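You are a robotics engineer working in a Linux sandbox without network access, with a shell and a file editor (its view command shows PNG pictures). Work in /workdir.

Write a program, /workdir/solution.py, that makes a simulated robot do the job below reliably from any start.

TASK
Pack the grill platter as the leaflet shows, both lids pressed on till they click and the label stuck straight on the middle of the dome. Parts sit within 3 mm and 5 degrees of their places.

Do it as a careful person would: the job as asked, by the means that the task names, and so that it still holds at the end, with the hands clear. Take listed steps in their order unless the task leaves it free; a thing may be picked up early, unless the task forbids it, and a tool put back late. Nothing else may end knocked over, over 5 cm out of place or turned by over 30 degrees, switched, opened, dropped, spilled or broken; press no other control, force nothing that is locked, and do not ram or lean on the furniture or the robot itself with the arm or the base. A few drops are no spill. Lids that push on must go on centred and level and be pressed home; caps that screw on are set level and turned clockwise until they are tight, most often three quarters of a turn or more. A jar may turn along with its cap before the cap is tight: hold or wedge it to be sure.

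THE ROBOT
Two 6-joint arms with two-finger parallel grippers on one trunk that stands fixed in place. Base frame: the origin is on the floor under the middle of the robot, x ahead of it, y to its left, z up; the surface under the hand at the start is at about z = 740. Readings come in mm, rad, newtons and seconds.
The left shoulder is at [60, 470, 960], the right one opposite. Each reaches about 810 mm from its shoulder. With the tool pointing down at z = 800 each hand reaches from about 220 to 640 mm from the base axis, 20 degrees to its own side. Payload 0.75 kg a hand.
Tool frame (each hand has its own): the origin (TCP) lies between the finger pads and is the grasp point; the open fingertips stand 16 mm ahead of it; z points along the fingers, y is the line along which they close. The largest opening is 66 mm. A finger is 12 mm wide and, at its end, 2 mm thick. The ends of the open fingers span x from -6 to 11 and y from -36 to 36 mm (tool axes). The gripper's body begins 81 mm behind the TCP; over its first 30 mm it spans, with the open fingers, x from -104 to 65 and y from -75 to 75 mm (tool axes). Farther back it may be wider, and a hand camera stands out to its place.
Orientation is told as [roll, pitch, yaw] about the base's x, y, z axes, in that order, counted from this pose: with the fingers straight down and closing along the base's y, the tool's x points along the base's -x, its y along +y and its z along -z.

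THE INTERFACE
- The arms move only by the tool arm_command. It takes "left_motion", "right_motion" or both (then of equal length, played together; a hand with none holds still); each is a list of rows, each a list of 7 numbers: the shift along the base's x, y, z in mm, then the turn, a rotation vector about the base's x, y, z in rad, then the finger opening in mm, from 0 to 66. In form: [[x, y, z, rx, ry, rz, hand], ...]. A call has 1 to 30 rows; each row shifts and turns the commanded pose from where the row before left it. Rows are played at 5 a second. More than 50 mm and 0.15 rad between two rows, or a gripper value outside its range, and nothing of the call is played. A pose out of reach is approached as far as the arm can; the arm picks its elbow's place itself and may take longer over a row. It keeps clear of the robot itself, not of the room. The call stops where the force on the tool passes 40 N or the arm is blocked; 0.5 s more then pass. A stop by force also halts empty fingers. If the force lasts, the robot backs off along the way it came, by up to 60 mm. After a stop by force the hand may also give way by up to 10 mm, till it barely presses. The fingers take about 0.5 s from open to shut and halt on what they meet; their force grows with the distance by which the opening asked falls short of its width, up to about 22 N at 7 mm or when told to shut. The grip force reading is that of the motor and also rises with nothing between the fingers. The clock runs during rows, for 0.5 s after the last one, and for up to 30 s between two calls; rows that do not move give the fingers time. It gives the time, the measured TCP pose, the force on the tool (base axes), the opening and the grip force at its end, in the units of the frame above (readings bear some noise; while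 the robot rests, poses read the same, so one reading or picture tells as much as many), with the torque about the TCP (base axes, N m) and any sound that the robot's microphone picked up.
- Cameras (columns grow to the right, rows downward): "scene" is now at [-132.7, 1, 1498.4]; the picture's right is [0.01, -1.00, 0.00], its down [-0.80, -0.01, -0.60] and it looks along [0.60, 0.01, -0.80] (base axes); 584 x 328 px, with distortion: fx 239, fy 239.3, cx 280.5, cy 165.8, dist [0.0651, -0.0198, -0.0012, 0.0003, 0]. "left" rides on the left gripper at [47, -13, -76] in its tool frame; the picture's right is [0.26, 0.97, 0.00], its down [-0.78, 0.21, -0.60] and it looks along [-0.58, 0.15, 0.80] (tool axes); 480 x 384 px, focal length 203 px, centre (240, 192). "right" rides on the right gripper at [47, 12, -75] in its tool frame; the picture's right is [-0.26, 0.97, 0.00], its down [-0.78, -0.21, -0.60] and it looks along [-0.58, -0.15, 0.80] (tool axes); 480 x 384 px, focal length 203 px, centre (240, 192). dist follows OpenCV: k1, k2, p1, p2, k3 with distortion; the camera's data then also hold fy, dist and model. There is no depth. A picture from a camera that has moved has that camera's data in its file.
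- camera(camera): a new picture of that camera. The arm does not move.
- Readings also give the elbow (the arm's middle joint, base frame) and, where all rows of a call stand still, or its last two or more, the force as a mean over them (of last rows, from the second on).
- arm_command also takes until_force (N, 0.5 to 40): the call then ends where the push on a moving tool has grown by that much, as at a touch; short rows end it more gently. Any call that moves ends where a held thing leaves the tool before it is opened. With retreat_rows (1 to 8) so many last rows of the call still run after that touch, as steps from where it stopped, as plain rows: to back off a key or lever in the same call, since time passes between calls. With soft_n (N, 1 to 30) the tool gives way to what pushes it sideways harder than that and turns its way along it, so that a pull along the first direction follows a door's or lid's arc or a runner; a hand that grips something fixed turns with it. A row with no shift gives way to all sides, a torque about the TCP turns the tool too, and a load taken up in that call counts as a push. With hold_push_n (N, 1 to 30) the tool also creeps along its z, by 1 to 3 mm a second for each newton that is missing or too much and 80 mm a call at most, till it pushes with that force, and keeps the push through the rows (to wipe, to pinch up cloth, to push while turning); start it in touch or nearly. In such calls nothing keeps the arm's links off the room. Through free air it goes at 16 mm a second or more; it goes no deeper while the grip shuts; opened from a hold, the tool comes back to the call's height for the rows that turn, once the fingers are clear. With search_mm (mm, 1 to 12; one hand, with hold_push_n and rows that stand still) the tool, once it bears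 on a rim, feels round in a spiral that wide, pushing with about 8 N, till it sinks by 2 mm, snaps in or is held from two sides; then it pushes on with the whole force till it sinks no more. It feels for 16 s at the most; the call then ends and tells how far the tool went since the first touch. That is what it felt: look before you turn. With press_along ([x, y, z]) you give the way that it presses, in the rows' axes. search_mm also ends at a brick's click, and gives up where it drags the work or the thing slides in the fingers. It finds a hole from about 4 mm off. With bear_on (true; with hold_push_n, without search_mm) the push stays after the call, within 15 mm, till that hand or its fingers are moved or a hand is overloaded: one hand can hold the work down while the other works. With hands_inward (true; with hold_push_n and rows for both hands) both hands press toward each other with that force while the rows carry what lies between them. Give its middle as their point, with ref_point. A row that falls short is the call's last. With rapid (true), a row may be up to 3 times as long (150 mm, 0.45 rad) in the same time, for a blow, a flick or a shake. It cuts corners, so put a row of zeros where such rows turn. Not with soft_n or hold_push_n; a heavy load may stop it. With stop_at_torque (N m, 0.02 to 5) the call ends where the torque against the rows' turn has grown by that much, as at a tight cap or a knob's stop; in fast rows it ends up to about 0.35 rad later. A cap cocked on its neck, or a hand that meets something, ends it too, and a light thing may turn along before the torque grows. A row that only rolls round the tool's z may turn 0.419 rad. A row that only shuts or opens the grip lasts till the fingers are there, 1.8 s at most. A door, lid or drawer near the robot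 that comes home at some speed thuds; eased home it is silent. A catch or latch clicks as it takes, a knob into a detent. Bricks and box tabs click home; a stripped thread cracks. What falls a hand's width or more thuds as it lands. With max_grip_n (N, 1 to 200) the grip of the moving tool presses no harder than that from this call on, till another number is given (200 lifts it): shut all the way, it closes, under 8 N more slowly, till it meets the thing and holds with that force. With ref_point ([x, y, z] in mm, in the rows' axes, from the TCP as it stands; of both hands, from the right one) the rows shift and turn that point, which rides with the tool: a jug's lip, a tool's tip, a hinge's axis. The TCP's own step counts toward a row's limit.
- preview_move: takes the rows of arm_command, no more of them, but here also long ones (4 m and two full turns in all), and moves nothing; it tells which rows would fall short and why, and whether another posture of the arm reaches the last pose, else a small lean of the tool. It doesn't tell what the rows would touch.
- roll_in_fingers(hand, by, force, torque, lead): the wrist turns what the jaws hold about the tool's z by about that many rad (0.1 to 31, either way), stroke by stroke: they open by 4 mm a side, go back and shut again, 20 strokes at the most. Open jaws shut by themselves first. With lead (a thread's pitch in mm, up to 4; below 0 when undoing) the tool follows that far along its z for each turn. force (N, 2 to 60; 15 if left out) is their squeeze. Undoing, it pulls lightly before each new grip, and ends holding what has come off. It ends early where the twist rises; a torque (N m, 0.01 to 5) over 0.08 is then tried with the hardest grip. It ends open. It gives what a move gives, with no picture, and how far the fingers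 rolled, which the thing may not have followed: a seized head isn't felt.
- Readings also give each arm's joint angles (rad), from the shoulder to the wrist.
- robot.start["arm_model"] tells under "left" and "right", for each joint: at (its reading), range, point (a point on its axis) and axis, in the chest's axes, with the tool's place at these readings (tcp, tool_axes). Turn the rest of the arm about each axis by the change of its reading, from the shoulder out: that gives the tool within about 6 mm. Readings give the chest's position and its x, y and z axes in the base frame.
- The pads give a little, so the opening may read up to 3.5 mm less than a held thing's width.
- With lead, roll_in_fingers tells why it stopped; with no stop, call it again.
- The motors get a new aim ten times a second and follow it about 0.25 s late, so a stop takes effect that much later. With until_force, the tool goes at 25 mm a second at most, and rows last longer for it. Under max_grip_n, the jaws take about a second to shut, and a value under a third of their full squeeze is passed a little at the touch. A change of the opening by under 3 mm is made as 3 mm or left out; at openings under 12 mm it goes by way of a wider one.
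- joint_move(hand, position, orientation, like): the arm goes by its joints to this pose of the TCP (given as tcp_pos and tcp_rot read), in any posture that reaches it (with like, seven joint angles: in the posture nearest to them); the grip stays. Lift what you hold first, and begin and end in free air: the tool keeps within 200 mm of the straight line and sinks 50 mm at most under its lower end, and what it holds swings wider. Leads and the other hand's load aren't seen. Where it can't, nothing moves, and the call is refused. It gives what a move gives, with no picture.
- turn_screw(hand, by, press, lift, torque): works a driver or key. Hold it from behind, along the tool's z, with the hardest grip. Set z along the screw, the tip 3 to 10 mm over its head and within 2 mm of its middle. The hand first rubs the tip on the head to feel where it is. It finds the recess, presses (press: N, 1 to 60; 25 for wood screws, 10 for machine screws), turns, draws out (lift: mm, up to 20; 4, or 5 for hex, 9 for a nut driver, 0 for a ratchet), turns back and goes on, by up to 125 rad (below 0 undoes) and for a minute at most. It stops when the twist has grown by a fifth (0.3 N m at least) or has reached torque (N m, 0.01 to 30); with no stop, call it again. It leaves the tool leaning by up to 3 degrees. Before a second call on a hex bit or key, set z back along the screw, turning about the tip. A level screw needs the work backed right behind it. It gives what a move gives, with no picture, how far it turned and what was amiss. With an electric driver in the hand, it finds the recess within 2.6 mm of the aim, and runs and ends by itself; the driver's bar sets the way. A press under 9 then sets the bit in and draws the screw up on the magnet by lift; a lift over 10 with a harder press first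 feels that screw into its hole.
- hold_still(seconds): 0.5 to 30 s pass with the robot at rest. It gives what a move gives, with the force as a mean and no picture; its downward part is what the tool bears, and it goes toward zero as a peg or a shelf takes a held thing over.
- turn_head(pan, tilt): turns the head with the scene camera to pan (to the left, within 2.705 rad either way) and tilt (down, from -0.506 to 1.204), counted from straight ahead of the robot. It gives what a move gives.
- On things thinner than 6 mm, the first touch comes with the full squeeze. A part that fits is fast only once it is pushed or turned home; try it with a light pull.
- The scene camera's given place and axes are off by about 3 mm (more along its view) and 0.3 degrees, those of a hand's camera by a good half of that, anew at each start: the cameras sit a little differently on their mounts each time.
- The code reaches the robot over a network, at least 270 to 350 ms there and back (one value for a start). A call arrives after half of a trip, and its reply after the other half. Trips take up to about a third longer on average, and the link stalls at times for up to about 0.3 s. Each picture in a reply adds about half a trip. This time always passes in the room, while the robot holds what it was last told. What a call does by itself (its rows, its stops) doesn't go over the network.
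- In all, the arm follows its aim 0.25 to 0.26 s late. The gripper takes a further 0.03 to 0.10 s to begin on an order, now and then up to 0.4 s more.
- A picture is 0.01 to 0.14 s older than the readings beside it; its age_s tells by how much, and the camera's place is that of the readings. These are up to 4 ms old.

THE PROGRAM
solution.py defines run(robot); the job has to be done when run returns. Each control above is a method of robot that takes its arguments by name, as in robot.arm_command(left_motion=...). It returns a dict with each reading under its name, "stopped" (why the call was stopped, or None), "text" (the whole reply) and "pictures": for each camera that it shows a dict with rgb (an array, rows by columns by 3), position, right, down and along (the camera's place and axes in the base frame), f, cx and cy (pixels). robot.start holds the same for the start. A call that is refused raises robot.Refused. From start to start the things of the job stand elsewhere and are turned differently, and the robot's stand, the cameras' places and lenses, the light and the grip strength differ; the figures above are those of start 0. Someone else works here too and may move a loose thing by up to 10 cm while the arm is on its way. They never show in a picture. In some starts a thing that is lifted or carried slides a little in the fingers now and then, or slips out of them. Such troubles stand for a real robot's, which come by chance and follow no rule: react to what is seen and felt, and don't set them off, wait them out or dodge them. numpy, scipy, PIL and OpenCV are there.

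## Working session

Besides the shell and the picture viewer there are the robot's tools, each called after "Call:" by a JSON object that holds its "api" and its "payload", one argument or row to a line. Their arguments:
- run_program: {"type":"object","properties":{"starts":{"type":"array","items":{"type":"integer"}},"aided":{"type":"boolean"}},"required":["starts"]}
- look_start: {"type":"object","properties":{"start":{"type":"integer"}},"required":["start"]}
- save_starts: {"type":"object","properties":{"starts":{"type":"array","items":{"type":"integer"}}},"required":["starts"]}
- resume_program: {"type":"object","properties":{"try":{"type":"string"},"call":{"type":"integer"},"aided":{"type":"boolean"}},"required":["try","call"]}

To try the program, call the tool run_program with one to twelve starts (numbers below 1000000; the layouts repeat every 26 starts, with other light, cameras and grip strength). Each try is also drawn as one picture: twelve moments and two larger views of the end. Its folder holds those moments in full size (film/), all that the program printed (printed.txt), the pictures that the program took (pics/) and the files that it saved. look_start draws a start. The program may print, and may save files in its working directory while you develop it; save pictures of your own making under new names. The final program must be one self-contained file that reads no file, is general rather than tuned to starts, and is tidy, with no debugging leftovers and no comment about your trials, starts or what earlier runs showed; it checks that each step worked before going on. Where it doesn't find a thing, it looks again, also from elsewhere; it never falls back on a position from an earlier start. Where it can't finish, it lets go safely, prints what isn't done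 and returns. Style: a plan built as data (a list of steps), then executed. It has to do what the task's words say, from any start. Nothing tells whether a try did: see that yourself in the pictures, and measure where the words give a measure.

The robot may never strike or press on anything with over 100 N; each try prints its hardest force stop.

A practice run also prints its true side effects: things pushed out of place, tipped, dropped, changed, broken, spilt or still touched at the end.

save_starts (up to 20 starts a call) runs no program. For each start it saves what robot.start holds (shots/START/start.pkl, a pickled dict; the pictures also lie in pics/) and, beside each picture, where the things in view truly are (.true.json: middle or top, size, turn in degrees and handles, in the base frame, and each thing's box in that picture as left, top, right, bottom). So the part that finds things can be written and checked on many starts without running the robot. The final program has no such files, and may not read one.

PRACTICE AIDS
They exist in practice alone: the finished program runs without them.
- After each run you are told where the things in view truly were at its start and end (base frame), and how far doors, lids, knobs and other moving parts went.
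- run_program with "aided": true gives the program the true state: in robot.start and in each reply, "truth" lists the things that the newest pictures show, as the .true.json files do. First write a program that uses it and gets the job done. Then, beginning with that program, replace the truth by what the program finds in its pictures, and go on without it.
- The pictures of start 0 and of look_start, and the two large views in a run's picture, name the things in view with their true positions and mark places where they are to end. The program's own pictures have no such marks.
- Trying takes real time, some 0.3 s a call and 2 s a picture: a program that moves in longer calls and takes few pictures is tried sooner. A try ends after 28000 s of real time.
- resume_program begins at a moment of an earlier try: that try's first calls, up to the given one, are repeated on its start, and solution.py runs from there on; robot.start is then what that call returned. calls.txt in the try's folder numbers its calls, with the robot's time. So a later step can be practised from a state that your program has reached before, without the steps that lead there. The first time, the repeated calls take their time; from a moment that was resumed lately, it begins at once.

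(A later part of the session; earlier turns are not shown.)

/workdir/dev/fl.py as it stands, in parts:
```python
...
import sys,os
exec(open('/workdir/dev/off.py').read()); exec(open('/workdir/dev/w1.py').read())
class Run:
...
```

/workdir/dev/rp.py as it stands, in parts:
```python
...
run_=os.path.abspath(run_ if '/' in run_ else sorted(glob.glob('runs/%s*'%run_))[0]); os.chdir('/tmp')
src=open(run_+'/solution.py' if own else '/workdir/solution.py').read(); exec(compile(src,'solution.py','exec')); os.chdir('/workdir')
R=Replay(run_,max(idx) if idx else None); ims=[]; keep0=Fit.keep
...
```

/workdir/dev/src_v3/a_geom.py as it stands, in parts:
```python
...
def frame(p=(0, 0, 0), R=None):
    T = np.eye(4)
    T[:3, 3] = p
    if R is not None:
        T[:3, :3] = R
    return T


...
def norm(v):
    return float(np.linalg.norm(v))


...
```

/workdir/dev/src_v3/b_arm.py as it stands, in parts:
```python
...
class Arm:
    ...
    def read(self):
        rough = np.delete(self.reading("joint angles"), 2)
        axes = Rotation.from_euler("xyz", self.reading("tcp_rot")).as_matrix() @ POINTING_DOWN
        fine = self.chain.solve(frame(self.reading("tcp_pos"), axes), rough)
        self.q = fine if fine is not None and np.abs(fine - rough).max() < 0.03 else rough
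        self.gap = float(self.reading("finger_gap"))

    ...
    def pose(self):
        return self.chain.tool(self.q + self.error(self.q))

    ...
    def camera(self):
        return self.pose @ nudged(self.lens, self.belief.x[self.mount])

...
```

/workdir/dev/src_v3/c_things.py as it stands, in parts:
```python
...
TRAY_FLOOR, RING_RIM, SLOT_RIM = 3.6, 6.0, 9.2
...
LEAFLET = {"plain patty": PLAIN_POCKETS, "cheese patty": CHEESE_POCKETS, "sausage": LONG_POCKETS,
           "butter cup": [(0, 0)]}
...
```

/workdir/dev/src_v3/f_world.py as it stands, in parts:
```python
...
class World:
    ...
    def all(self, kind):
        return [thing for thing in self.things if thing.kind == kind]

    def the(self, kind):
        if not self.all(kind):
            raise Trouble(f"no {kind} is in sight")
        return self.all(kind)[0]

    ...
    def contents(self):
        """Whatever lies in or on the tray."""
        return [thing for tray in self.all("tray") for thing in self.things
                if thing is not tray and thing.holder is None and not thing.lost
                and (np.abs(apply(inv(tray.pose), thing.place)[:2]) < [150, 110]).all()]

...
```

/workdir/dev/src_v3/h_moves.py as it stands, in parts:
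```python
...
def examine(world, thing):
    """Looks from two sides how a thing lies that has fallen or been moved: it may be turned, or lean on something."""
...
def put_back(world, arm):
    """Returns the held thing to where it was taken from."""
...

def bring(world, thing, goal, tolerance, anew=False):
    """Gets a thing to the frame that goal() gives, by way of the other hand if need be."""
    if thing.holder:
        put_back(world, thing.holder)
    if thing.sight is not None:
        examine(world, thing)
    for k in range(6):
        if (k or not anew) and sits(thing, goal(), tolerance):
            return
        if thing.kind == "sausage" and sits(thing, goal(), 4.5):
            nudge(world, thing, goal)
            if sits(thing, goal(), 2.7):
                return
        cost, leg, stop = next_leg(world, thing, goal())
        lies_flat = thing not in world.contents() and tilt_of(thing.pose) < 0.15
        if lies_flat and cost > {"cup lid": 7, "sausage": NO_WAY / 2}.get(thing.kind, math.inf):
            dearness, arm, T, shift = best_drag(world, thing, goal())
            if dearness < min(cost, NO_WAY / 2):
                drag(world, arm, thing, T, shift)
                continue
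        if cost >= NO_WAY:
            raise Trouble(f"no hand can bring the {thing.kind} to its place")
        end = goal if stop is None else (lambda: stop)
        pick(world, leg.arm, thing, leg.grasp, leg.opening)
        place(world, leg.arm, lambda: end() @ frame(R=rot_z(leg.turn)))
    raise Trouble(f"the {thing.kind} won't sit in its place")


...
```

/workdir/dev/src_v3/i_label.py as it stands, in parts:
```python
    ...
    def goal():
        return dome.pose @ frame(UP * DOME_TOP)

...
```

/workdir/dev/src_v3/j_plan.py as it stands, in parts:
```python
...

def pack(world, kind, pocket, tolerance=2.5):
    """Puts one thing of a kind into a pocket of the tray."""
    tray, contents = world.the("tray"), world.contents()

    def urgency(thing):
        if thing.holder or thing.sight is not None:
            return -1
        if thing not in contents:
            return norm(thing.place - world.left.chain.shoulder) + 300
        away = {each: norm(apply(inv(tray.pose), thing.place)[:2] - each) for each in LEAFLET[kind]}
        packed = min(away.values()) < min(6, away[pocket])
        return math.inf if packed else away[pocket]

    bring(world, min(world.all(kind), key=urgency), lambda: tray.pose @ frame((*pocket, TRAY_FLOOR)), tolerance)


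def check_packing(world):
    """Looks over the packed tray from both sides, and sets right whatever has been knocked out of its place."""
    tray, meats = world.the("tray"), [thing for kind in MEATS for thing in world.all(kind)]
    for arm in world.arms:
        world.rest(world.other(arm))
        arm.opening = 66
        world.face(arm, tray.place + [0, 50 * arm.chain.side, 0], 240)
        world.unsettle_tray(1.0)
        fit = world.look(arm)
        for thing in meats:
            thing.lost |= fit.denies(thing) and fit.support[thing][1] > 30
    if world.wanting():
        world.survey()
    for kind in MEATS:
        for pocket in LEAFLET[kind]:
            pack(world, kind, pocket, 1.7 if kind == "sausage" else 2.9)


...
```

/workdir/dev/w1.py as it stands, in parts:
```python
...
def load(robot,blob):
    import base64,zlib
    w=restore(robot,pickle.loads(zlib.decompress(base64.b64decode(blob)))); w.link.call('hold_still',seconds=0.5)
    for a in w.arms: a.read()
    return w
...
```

View /tmp/s209b.png

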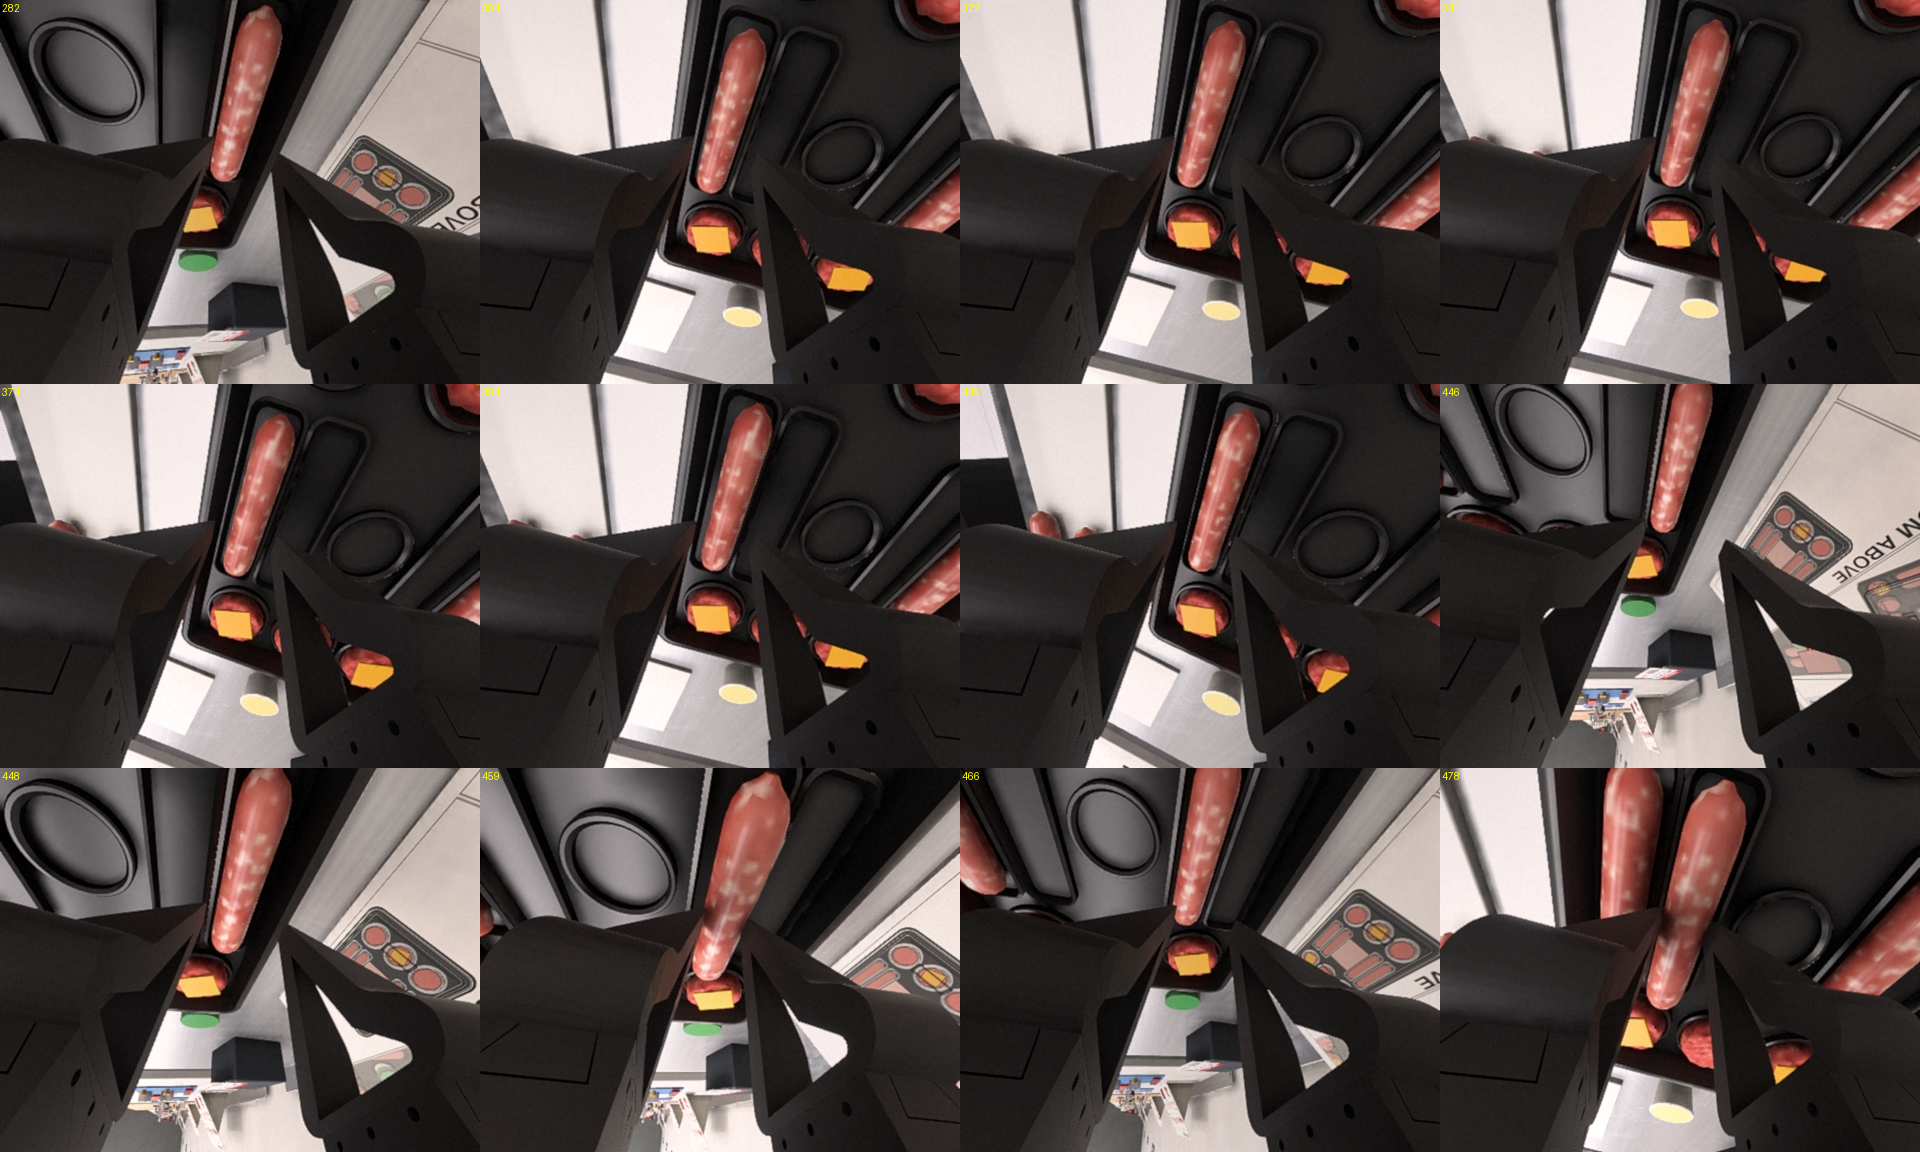

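Call:
{"api": "run_program", "payload": {
  "starts": [209],
  "aided": true
}}

```text
start 209: the program ran to its end; ended at 1288 s after 523 calls; force stops 0; side effects: none; picture: runs/059_start209/film.png
truly, at the start (base frame, mm): platter tray middle [514.0, 201.0, 753.0], turned -90.0 degrees; plain patty middle [313.0, -83.0, 757.0], turned -92.0 degrees; cheese-topped patty middle [403.0, -87.0, 758.0], turned -92.0 degrees; plain patty middle [310.0, -168.0, 757.0], turned -92.0 degrees; cheese-topped patty middle [400.0, -172.0, 758.0], turned -92.0 degrees; plain patty middle [306.0, -253.0, 757.0], turned -92.0 degrees; cheese-topped patty middle [396.0, -257.0, 758.0], turned -92.0 degrees; beef sausage middle [267.0, 220.0, 759.0], turned -86.0 degrees; beef sausage middle [277.0, 80.0, 759.0], turned -86.0 degrees; beef sausage middle [317.0, 223.0, 759.0], turned -86.0 degrees; beef sausage middle [327.0, 83.0, 759.0], turned -86.0 degrees; butter cup middle [516.0, -17.0, 756.0], turned -109.0 degrees; platter label middle [666.0, -174.0, 815.0], turned -103.0 degrees; cup lid middle [604.0, -26.0, 745.0], turned -72.0 degrees; clear dome lid middle [469.0, 549.0, 771.0], turned 7.0 degrees; patty board middle [355.0, -170.0, 744.0], turned -92.0 degrees
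truly, at the end (base frame, mm): platter tray middle [513.0, 201.0, 753.0], turned -89.0 degrees; plain patty middle [582.0, 305.0, 753.0], turned -90.0 degrees; cheese-topped patty middle [512.0, 306.0, 754.0], turned -90.0 degrees; plain patty middle [443.0, 304.0, 753.0], turned 92.0 degrees; cheese-topped patty middle [584.0, 98.0, 754.0], turned 90.0 degrees; plain patty middle [515.0, 97.0, 753.0], turned 91.0 degrees; cheese-topped patty middle [444.0, 96.0, 754.0], turned 1.0 degrees; beef sausage middle [599.0, 201.0, 755.0], turned -90.0 degrees; beef sausage middle [563.0, 201.0, 755.0], turned -90.0 degrees; beef sausage middle [426.0, 201.0, 755.0], turned -90.0 degrees; beef sausage middle [462.0, 201.0, 755.0], turned -89.0 degrees; platter label middle [513.0, 202.0, 803.0], turned -90.0 degrees; cup lid middle [512.0, 202.0, 774.0], turned -90.0 degrees; clear dome lid middle [513.0, 201.0, 789.0], turned 90.0 degrees; patty board middle [355.0, -170.0, 744.0], turned -92.0 degrees
The label is 1.1 mm and 0.0 degrees off its place.
The platter is packed.
```

```bash
cd /workdir && ls runs/059_start209 && awk '/STEP 7/,/STEP 12/' runs/059_start209/trace.txt | grep -v " look " | cut -c1-200 | head -80
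```

```text
calls.txt
film
film.png
fits.pkl
log.pkl
pics
printed.txt
solution.py
state00.pkl
state01.pkl
state02.pkl
state03.pkl
state04.pkl
state05.pkl
state06.pkl
state07.pkl
state08.pkl
state09.pkl
state10.pkl
state11.pkl
state12.pkl
state13.pkl
state14.pkl
state15.pkl
state16.pkl
state17.pkl
state_lay_label.pkl
state_pass_label.pkl
state_peel_label.pkl
state_press_home.pkl
trace.txt
199 STEP 7 pack a sausage t 490.6
199 PICK left sausage [272.5 220.8 748.0] tilt 11 stretch 0.480
    206 ease [ -1.9  -1.0   0.0] -> [  0.1  -0.6   0.4] 0.7deg
    207 ease [  0.1  -0.6 -29.4] -> [  1.4  -1.4   0.1] 0.4deg
    208 ease [  1.4  -1.4   0.0] -> [ -0.4  -0.2  -0.4] 0.6deg
   held gap 22.4 [  0.5   0.0   0.3] [  0.1   0.5   0.1] truth [ -5.4  -0.1] z[780.0, 804.0] yaw -86 tilt 1
    217 ease [ -0.6   1.8   0.0] -> [  0.5  -0.2  -0.1] 0.4deg
    218 ease [  0.5  -0.2 -11.1] -> [ -3.1   1.9  -5.6] 1.5deg
    219 ease [ -3.1   1.9  -5.6] -> [  0.4  -0.1  -0.6] 1.0deg
223 SET sausage off [ -0.2  -0.0   0.0] truth [ -4.6   0.3] z[744.0, 767.0] yaw -90 tilt 0 | tray truth [ -4.3   0.9] 
223 STEP 8 pack a sausage t 546.0
223 PICK left sausage [322.1 224.0 748.0] tilt 7 stretch 0.627
    228 ease [  0.6   0.6 -29.4] -> [  0.5  -0.9   0.2] 1.2deg
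   held gap 22.4 [ -1.1   0.1   0.0] [ -0.5  -0.8   0.1] truth [ -0.7  -2.5] z[783.0, 806.0] yaw -86 tilt 0
    236 ease [  0.7  -0.8   0.0] -> [ -0.0  -0.3  -0.1] 0.2deg
    237 ease [ -0.0  -0.3 -10.1] -> [  0.8  -0.2  -0.2] 0.3deg
241 SET sausage off [ -0.8   0.3   0.0] truth [ -4.2  -0.6] z[744.0, 767.0] yaw -90 tilt 0 | tray truth [ -4.4  -1.3] 
241 STEP 9 pack a sausage t 582.4
241 PICK left sausage [282.2  80.0 748.0] tilt 11 stretch 0.683
    246 ease [ -2.7  -0.9   0.0] -> [ -1.3  -0.0  -0.3] 0.3deg
    247 ease [ -1.3  -0.0 -32.2] -> [  0.1  -1.5  -0.1] 1.3deg
   held gap 22.7 [ -0.8   0.2   0.9] [ -0.9  -0.7  -0.0] truth [ -5.6  -0.7] z[784.0, 807.0] yaw -86 tilt 0
    255 ease [  0.7   0.7 -11.1] -> [ -0.8   0.9  -1.3] 0.6deg
    257 ease [ -0.9   1.1   0.0] -> [  1.8  -0.3   2.5] 0.2deg
    258 ease [  1.8  -0.3   0.0] -> [  1.2  -0.2   0.8] 0.4deg
    259 ease [  1.2  -0.2   2.1] -> [  0.2   0.6  -0.9] 0.4deg
262 SET sausage off [ -0.4  -0.2   0.0] truth [ -5.1   0.7] z[744.0, 767.0] yaw -90 tilt 0 | tray truth [ -4.7   0.9] 
262 STEP 10 pack a sausage t 624.2
262 PICK left sausage [332.1  83.6 748.0] tilt 7 stretch 0.807
    267 ease [  1.2  -0.6 -32.2] -> [  1.0  -2.4   0.5] 0.8deg
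    268 ease [  1.0  -2.4   0.0] -> [ -0.2  -0.4  -0.3] 0.2deg
   held gap 22.7 [ -0.2  -0.1  -0.0] [  0.1   0.1   0.0] truth [ -5.6   0.3] z[783.0, 806.0] yaw -86 tilt 0
    276 ease [  0.7  -0.0  -9.5] -> [ -0.4   0.4  -0.1] 0.2deg
280 SET sausage off [ -0.0  -0.2   0.0] truth [ -5.6  -1.4] z[744.0, 767.0] yaw -90 tilt 0 | tray truth [ -5.3  -1.0] 
280 STEP 11 put the butter cup in the middle t 658.5
280 PICK left butter cup [522.1 -17.3 740.0] tilt 32 stretch 0.934
    285 ease [ -0.8   0.6 -38.9] -> [  1.2  -2.4  -1.2] 1.2deg
    286 ease [  1.2  -2.4   0.0] -> [  2.0  -2.2   3.7] 0.9deg
    287 ease [  2.0  -2.2   2.5] -> [  0.6  -0.4   0.6] 0.1deg
   held gap 48.2 [ -0.7   0.1  -0.1] [  0.2  -0.1  -0.2] truth [ -5.7   0.0] z[774.0, 807.0] yaw -109 tilt 0
    295 ease [ -0.8  -1.9   0.0] -> [ -1.5   0.4  -1.5] 0.9deg
    296 ease [ -1.5   0.4  -4.8] -> [ -0.5  -0.5  -0.4] 0.5deg
    298 ease [ -0.5  -0.2  -9.2] -> [ -0.7   0.2  -0.4] 0.6deg
301 SET butter cup off [  0.4   0.3   0.0] truth [ -5.8   1.0] z[744.0, 776.0] yaw -129 tilt 0 | tray truth [ -5.4   0.3] 
301 STEP 12 close the butter cup t 703.8
```

```bash
cd /workdir && grep -n "turn_head" runs/058_start209/calls.txt; python3 - <<'E'
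import glob,re
calls=[l.split() for l in open('runs/058_start209/calls.txt')]
cams=[c for c in calls if c[-1]=='camera']
pics=sorted(f for f in glob.glob('runs/058_start209/pics/*.png') if '/000_' not in f)
print(len(cams),len(pics))
for c,p in zip(cams,pics):
    n=int(p.split('/')[-1].split('_')[0])
    if n in (282,304,322,341,374,394,435,443,446): print(n,c)
E
cat > solution.py <<'E'
import numpy as np
def run(robot):
    T={}
    r=robot.camera(camera="scene")
    tr=r["truth"]
    tray=[t for t in tr if 'tray' in t['name']][0]
    a=np.radians(tray['yaw']); R=np.array([[np.cos(a),np.sin(a)],[-np.sin(a),np.cos(a)]])
    print('tray',tray['centre'],tray['yaw'])
    for t in tr:
        if 'sausage'in t['name'] or 'patty' in t['name']:
            print(t['name'],np.round(R@(np.array(t['centre'][:2])-tray['centre'][:2]),1),t['yaw'],t['tilt'],t['foot_top_z'])
E
```

```text
3:3 14.3 s turn_head
53:53 141.7 s turn_head
392:392 897.7 s turn_head
557:557 1292.7 s turn_head
198 198
282 ['240', '596.3', 's', 'camera']
304 ['261', '637.4', 's', 'camera']
322 ['278', '670.3', 's', 'camera']
341 ['296', '706.3', 's', 'camera']
374 ['327', '769.8', 's', 'camera']
394 ['346', '807.3', 's', 'camera']
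435 ['386', '883.3', 's', 'camera']
443 ['393', '898.0', 's', 'camera']
446 ['396', '912.3', 's', 'camera']
```

Call:
{"api": "resume_program", "payload": {
  "try": "058_start209",
  "call": 393,
  "aided": true
}}

```text
start 209: the program ran to its end; ended at 899 s after 1 calls; force stops 0; side effects: none; picture: runs/060_start209/film.png
truly, at the start (base frame, mm): platter tray middle [514.0, 201.0, 753.0], turned -90.0 degrees; plain patty middle [313.0, -83.0, 757.0], turned -92.0 degrees; cheese-topped patty middle [403.0, -87.0, 758.0], turned -92.0 degrees; plain patty middle [310.0, -168.0, 757.0], turned -92.0 degrees; cheese-topped patty middle [400.0, -172.0, 758.0], turned -92.0 degrees; plain patty middle [306.0, -253.0, 757.0], turned -92.0 degrees; cheese-topped patty middle [396.0, -257.0, 758.0], turned -92.0 degrees; beef sausage middle [267.0, 220.0, 759.0], turned -86.0 degrees; beef sausage middle [277.0, 80.0, 759.0], turned -86.0 degrees; beef sausage middle [317.0, 223.0, 759.0], turned -86.0 degrees; beef sausage middle [327.0, 83.0, 759.0], turned -86.0 degrees; butter cup middle [516.0, -17.0, 756.0], turned -109.0 degrees; platter label middle [666.0, -174.0, 815.0], turned -103.0 degrees; cup lid middle [604.0, -26.0, 745.0], turned -72.0 degrees; clear dome lid middle [469.0, 549.0, 771.0], turned 7.0 degrees; patty board middle [355.0, -170.0, 744.0], turned -92.0 degrees
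truly, at the end (base frame, mm): platter tray middle [519.0, 200.0, 753.0], turned -89.0 degrees; plain patty middle [587.0, 304.0, 753.0], turned -89.0 degrees; cheese-topped patty middle [517.0, 305.0, 754.0], turned -90.0 degrees; plain patty middle [447.0, 303.0, 753.0], turned 89.0 degrees; cheese-topped patty middle [592.0, 96.0, 754.0], turned 91.0 degrees; plain patty middle [520.0, 96.0, 753.0], turned 85.0 degrees; cheese-topped patty middle [451.0, 94.0, 754.0], turned 2.0 degrees; beef sausage middle [604.0, 201.0, 755.0], turned -89.0 degrees; beef sausage middle [277.0, 80.0, 759.0], turned -86.0 degrees; beef sausage middle [433.0, 198.0, 755.0], turned -89.0 degrees; beef sausage middle [327.0, 83.0, 759.0], turned -86.0 degrees; butter cup middle [516.0, -17.0, 756.0], turned -109.0 degrees; platter label middle [666.0, -174.0, 815.0], turned -103.0 degrees; cup lid middle [604.0, -26.0, 745.0], turned -72.0 degrees; clear dome lid middle [469.0, 549.0, 771.0], turned 7.0 degrees; patty board middle [355.0, -170.0, 744.0], turned -92.0 degrees
tray [519.0, 200.0, 753.0] -89.0
plain patty [-102.8   69.8] -89.0 0 [744.0, 762.0]
cheese-topped patty [-105.    -0.2] -90.0 0 [744.0, 764.0]
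plain patty [-104.2  -70.2] 89.0 0 [744.0, 762.0]
cheese-topped patty [105.3  71.2] 91.0 0 [744.0, 764.0]
plain patty [104.   -0.8] 85.0 0 [744.0, 762.0]
cheese-topped patty [104.8 -69.8] 2.0 0 [744.0, 764.0]
beef sausage [ 0.5 85. ] -89.0 0 [744.0, 767.0]
beef sausage [ 115.8 -244.1] -86.0 0 [748.0, 771.0]
beef sausage [  0.5 -86. ] -89.0 144 [739.0, 772.0]
beef sausage [ 113.6 -194. ] -86.0 0 [748.0, 771.0]
patty board [ 367.1 -170.4] -92.0 0 [740.0, 748.0]
```

```bash
cd /workdir && cat dev/ed.py && diff -r src dev/src_v3 && echo same && python3 - <<'E'
import sys; sys.path.insert(0,'dev')
from ed import sub
s=open('src/j_plan.py').read()
a=s.index('def pack(world'); b=s.index('def check_packing')
new='''def pack(world, kind, pocket, tolerance=2.5):
    """Puts one thing of a kind into a pocket of the tray, and leaves alone what lies in the other pockets."""
    tray, things, pockets = world.the("tray"), world.all(kind), LEAFLET[kind]
    strays = [thing for thing in things if thing.holder or thing.sight is not None]
    for thing in strays:
        recover(world, thing)

    def seat(middle):
        return tray.pose @ frame((*middle, TRAY_FLOOR))

    def away(thing, middle):
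        return norm(thing.place - seat(middle)[:3, 3])

    def urgency(thing):
        if thing in world.contents():
            return away(thing, pocket)
        return 300 + (0 if thing in strays else norm(thing.place - world.left.chain.shoulder))

    for k, other in enumerate(pockets):
        occupant = min(things, key=lambda thing: away(thing, other))
        if other != pocket and away(occupant, other) < (17 if k < pockets.index(pocket) else 6):
            things.remove(occupant)
    bring(world, min(things, key=urgency), lambda: seat(pocket), tolerance)


'''
open('src/j_plan.py','w').write(s[:a]+new+s[b:])
s=open('src/h_moves.py').read()
old='''def bring(world, thing, goal, tolerance, anew=False):
    """Gets a thing to the frame that goal() gives, by way of the other hand if need be."""
    if thing.holder:
        put_back(world, thing.holder)
    if thing.sight is not None:
        examine(world, thing)
'''
new='''def recover(world, thing):
    """After a mishap: sets a thing down that is still held, and looks closely at one that has fallen or been moved."""
    if thing.holder:
        put_back(world, thing.holder)
    if thing.sight is not None:
        examine(world, thing)


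def bring(world, thing, goal, tolerance, anew=False):
    """Gets a thing to the frame that goal() gives, by way of the other hand if need be."""
    recover(world, thing)
'''
assert old in s
open('src/h_moves.py','w').write(s.replace(old,new))
E
grep -n "def recover\|LEAFLET = " -A1 src/*.py; dev/build.sh
```

```text
def sub(fn,a,b):
    fn='/workdir/'+fn; s=open(fn).read(); assert s.count(a)==1,(fn,s.count(a),a); open(fn,'w').write(s.replace(a,b))
same
src/c_things.py:18:LEAFLET = {"plain patty": PLAIN_POCKETS, "cheese patty": CHEESE_POCKETS, "sausage": LONG_POCKETS,
src/c_things.py-19-           "butter cup": [(0, 0)]}
--
src/h_moves.py:278:def recover(world, thing):
src/h_moves.py-279-    """After a mishap: sets a thing down that is still held, and looks closely at one that has fallen or been moved."""
2347 solution.py
```

```bash
cd /workdir && export OMP_NUM_THREADS=1 OPENBLAS_NUM_THREADS=1 && cat > /tmp/t_pack.py <<'E'
import pickle,sys,types
g={}
exec(open('/workdir/solution.py').read()+open('/workdir/dev/w1.py').read(),g)
np=g['np']
log=pickle.load(open('/workdir/runs/059_start209/log.pkl','rb'))
class R: start=log[0][2]; Refused=Exception
def world(k): return g['restore'](R(),pickle.load(open('/workdir/runs/059_start209/state%02d.pkl'%k,'rb')))
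def rel(w,t): return np.round(g['apply'](g['inv'](w.the('tray').pose),t.place))
def trial(name,k,kind,pocket,edit):
    w=world(k); edit(w)
    g['bring']=lambda w,t,goal,tol: print('%-52s -> takes the one at %s'%(name,rel(w,t)))
    g['examine']=lambda w,t: setattr(t,'sight',None)
    g['pack'](w,kind,pocket)
def at(w,kind,p): return min(w.all(kind),key=lambda t:np.linalg.norm(rel(w,t)[:2]-p))
def put(w,t,p,stray=False):
    t.put(w.the('tray').pose@g['frame'](p),g['RESTING'])
    if stray: t.sight=np.array([0,0,1.])
L=g['LONG_POCKETS']
trial('third slot, nothing amiss',9,'sausage',L[2],lambda w:0)
trial('third slot, first believed 8 mm off',9,'sausage',L[2],lambda w:put(w,at(w,'sausage',L[0]),(0,78.5,3.6)))
trial('third slot, first was lost and found again',9,'sausage',L[2],lambda w:put(w,at(w,'sausage',L[0]),(1,86,3.6),True))
trial('third slot, one dropped on top of the first',9,'sausage',L[2],lambda w:put(w,at(w,'sausage',(116,-244)),(0,84,24),True))
trial('third slot, one dropped neatly into the fourth',9,'sausage',L[2],lambda w:put(w,at(w,'sausage',(116,-244)),(2,-50,3.6),True))
trial('third slot, one dropped across the fourth',9,'sausage',L[2],lambda w:put(w,at(w,'sausage',(116,-244)),(2,-50,12),True))
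trial('third slot, one dropped on the table',9,'sausage',L[2],lambda w:put(w,at(w,'sausage',(116,-244)),(250,-200,0),True))
trial('check of first slot, third found again',13,'sausage',L[0],lambda w:put(w,at(w,'sausage',L[2]),(3,52,3.6),True))
trial('cup',11,'butter cup',(0,0),lambda w:0)
trial('first patty',1,'plain patty',(-104,70),lambda w:0)
E
python3 /tmp/t_pack.py; cp solution.py dev/final_v4.py; rm -rf dev/src_v4; cp -r src dev/src_v4; awk 'length>120' solution.py | wc -l; grep -n "open(\|pickle\|truth" solution.py
```

```text
third slot, nothing amiss                            -> takes the one at [ 119. -238.    8.]
third slot, first believed 8 mm off                  -> takes the one at [ 119. -238.    8.]
third slot, first was lost and found again           -> takes the one at [ 119. -238.    8.]
third slot, one dropped on top of the first          -> takes the one at [ 0. 84. 24.]
third slot, one dropped neatly into the fourth       -> takes the one at [ 117. -188.    8.]
third slot, one dropped across the fourth            -> takes the one at [  2. -50.  12.]
third slot, one dropped on the table                 -> takes the one at [ 250. -200.    0.]
check of first slot, third found again               -> takes the one at [ 0. 86.  4.]
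cup                                                  -> takes the one at [219.   1.   0.]
first patty                                          -> takes the one at [ 285. -205.    8.]
0
```

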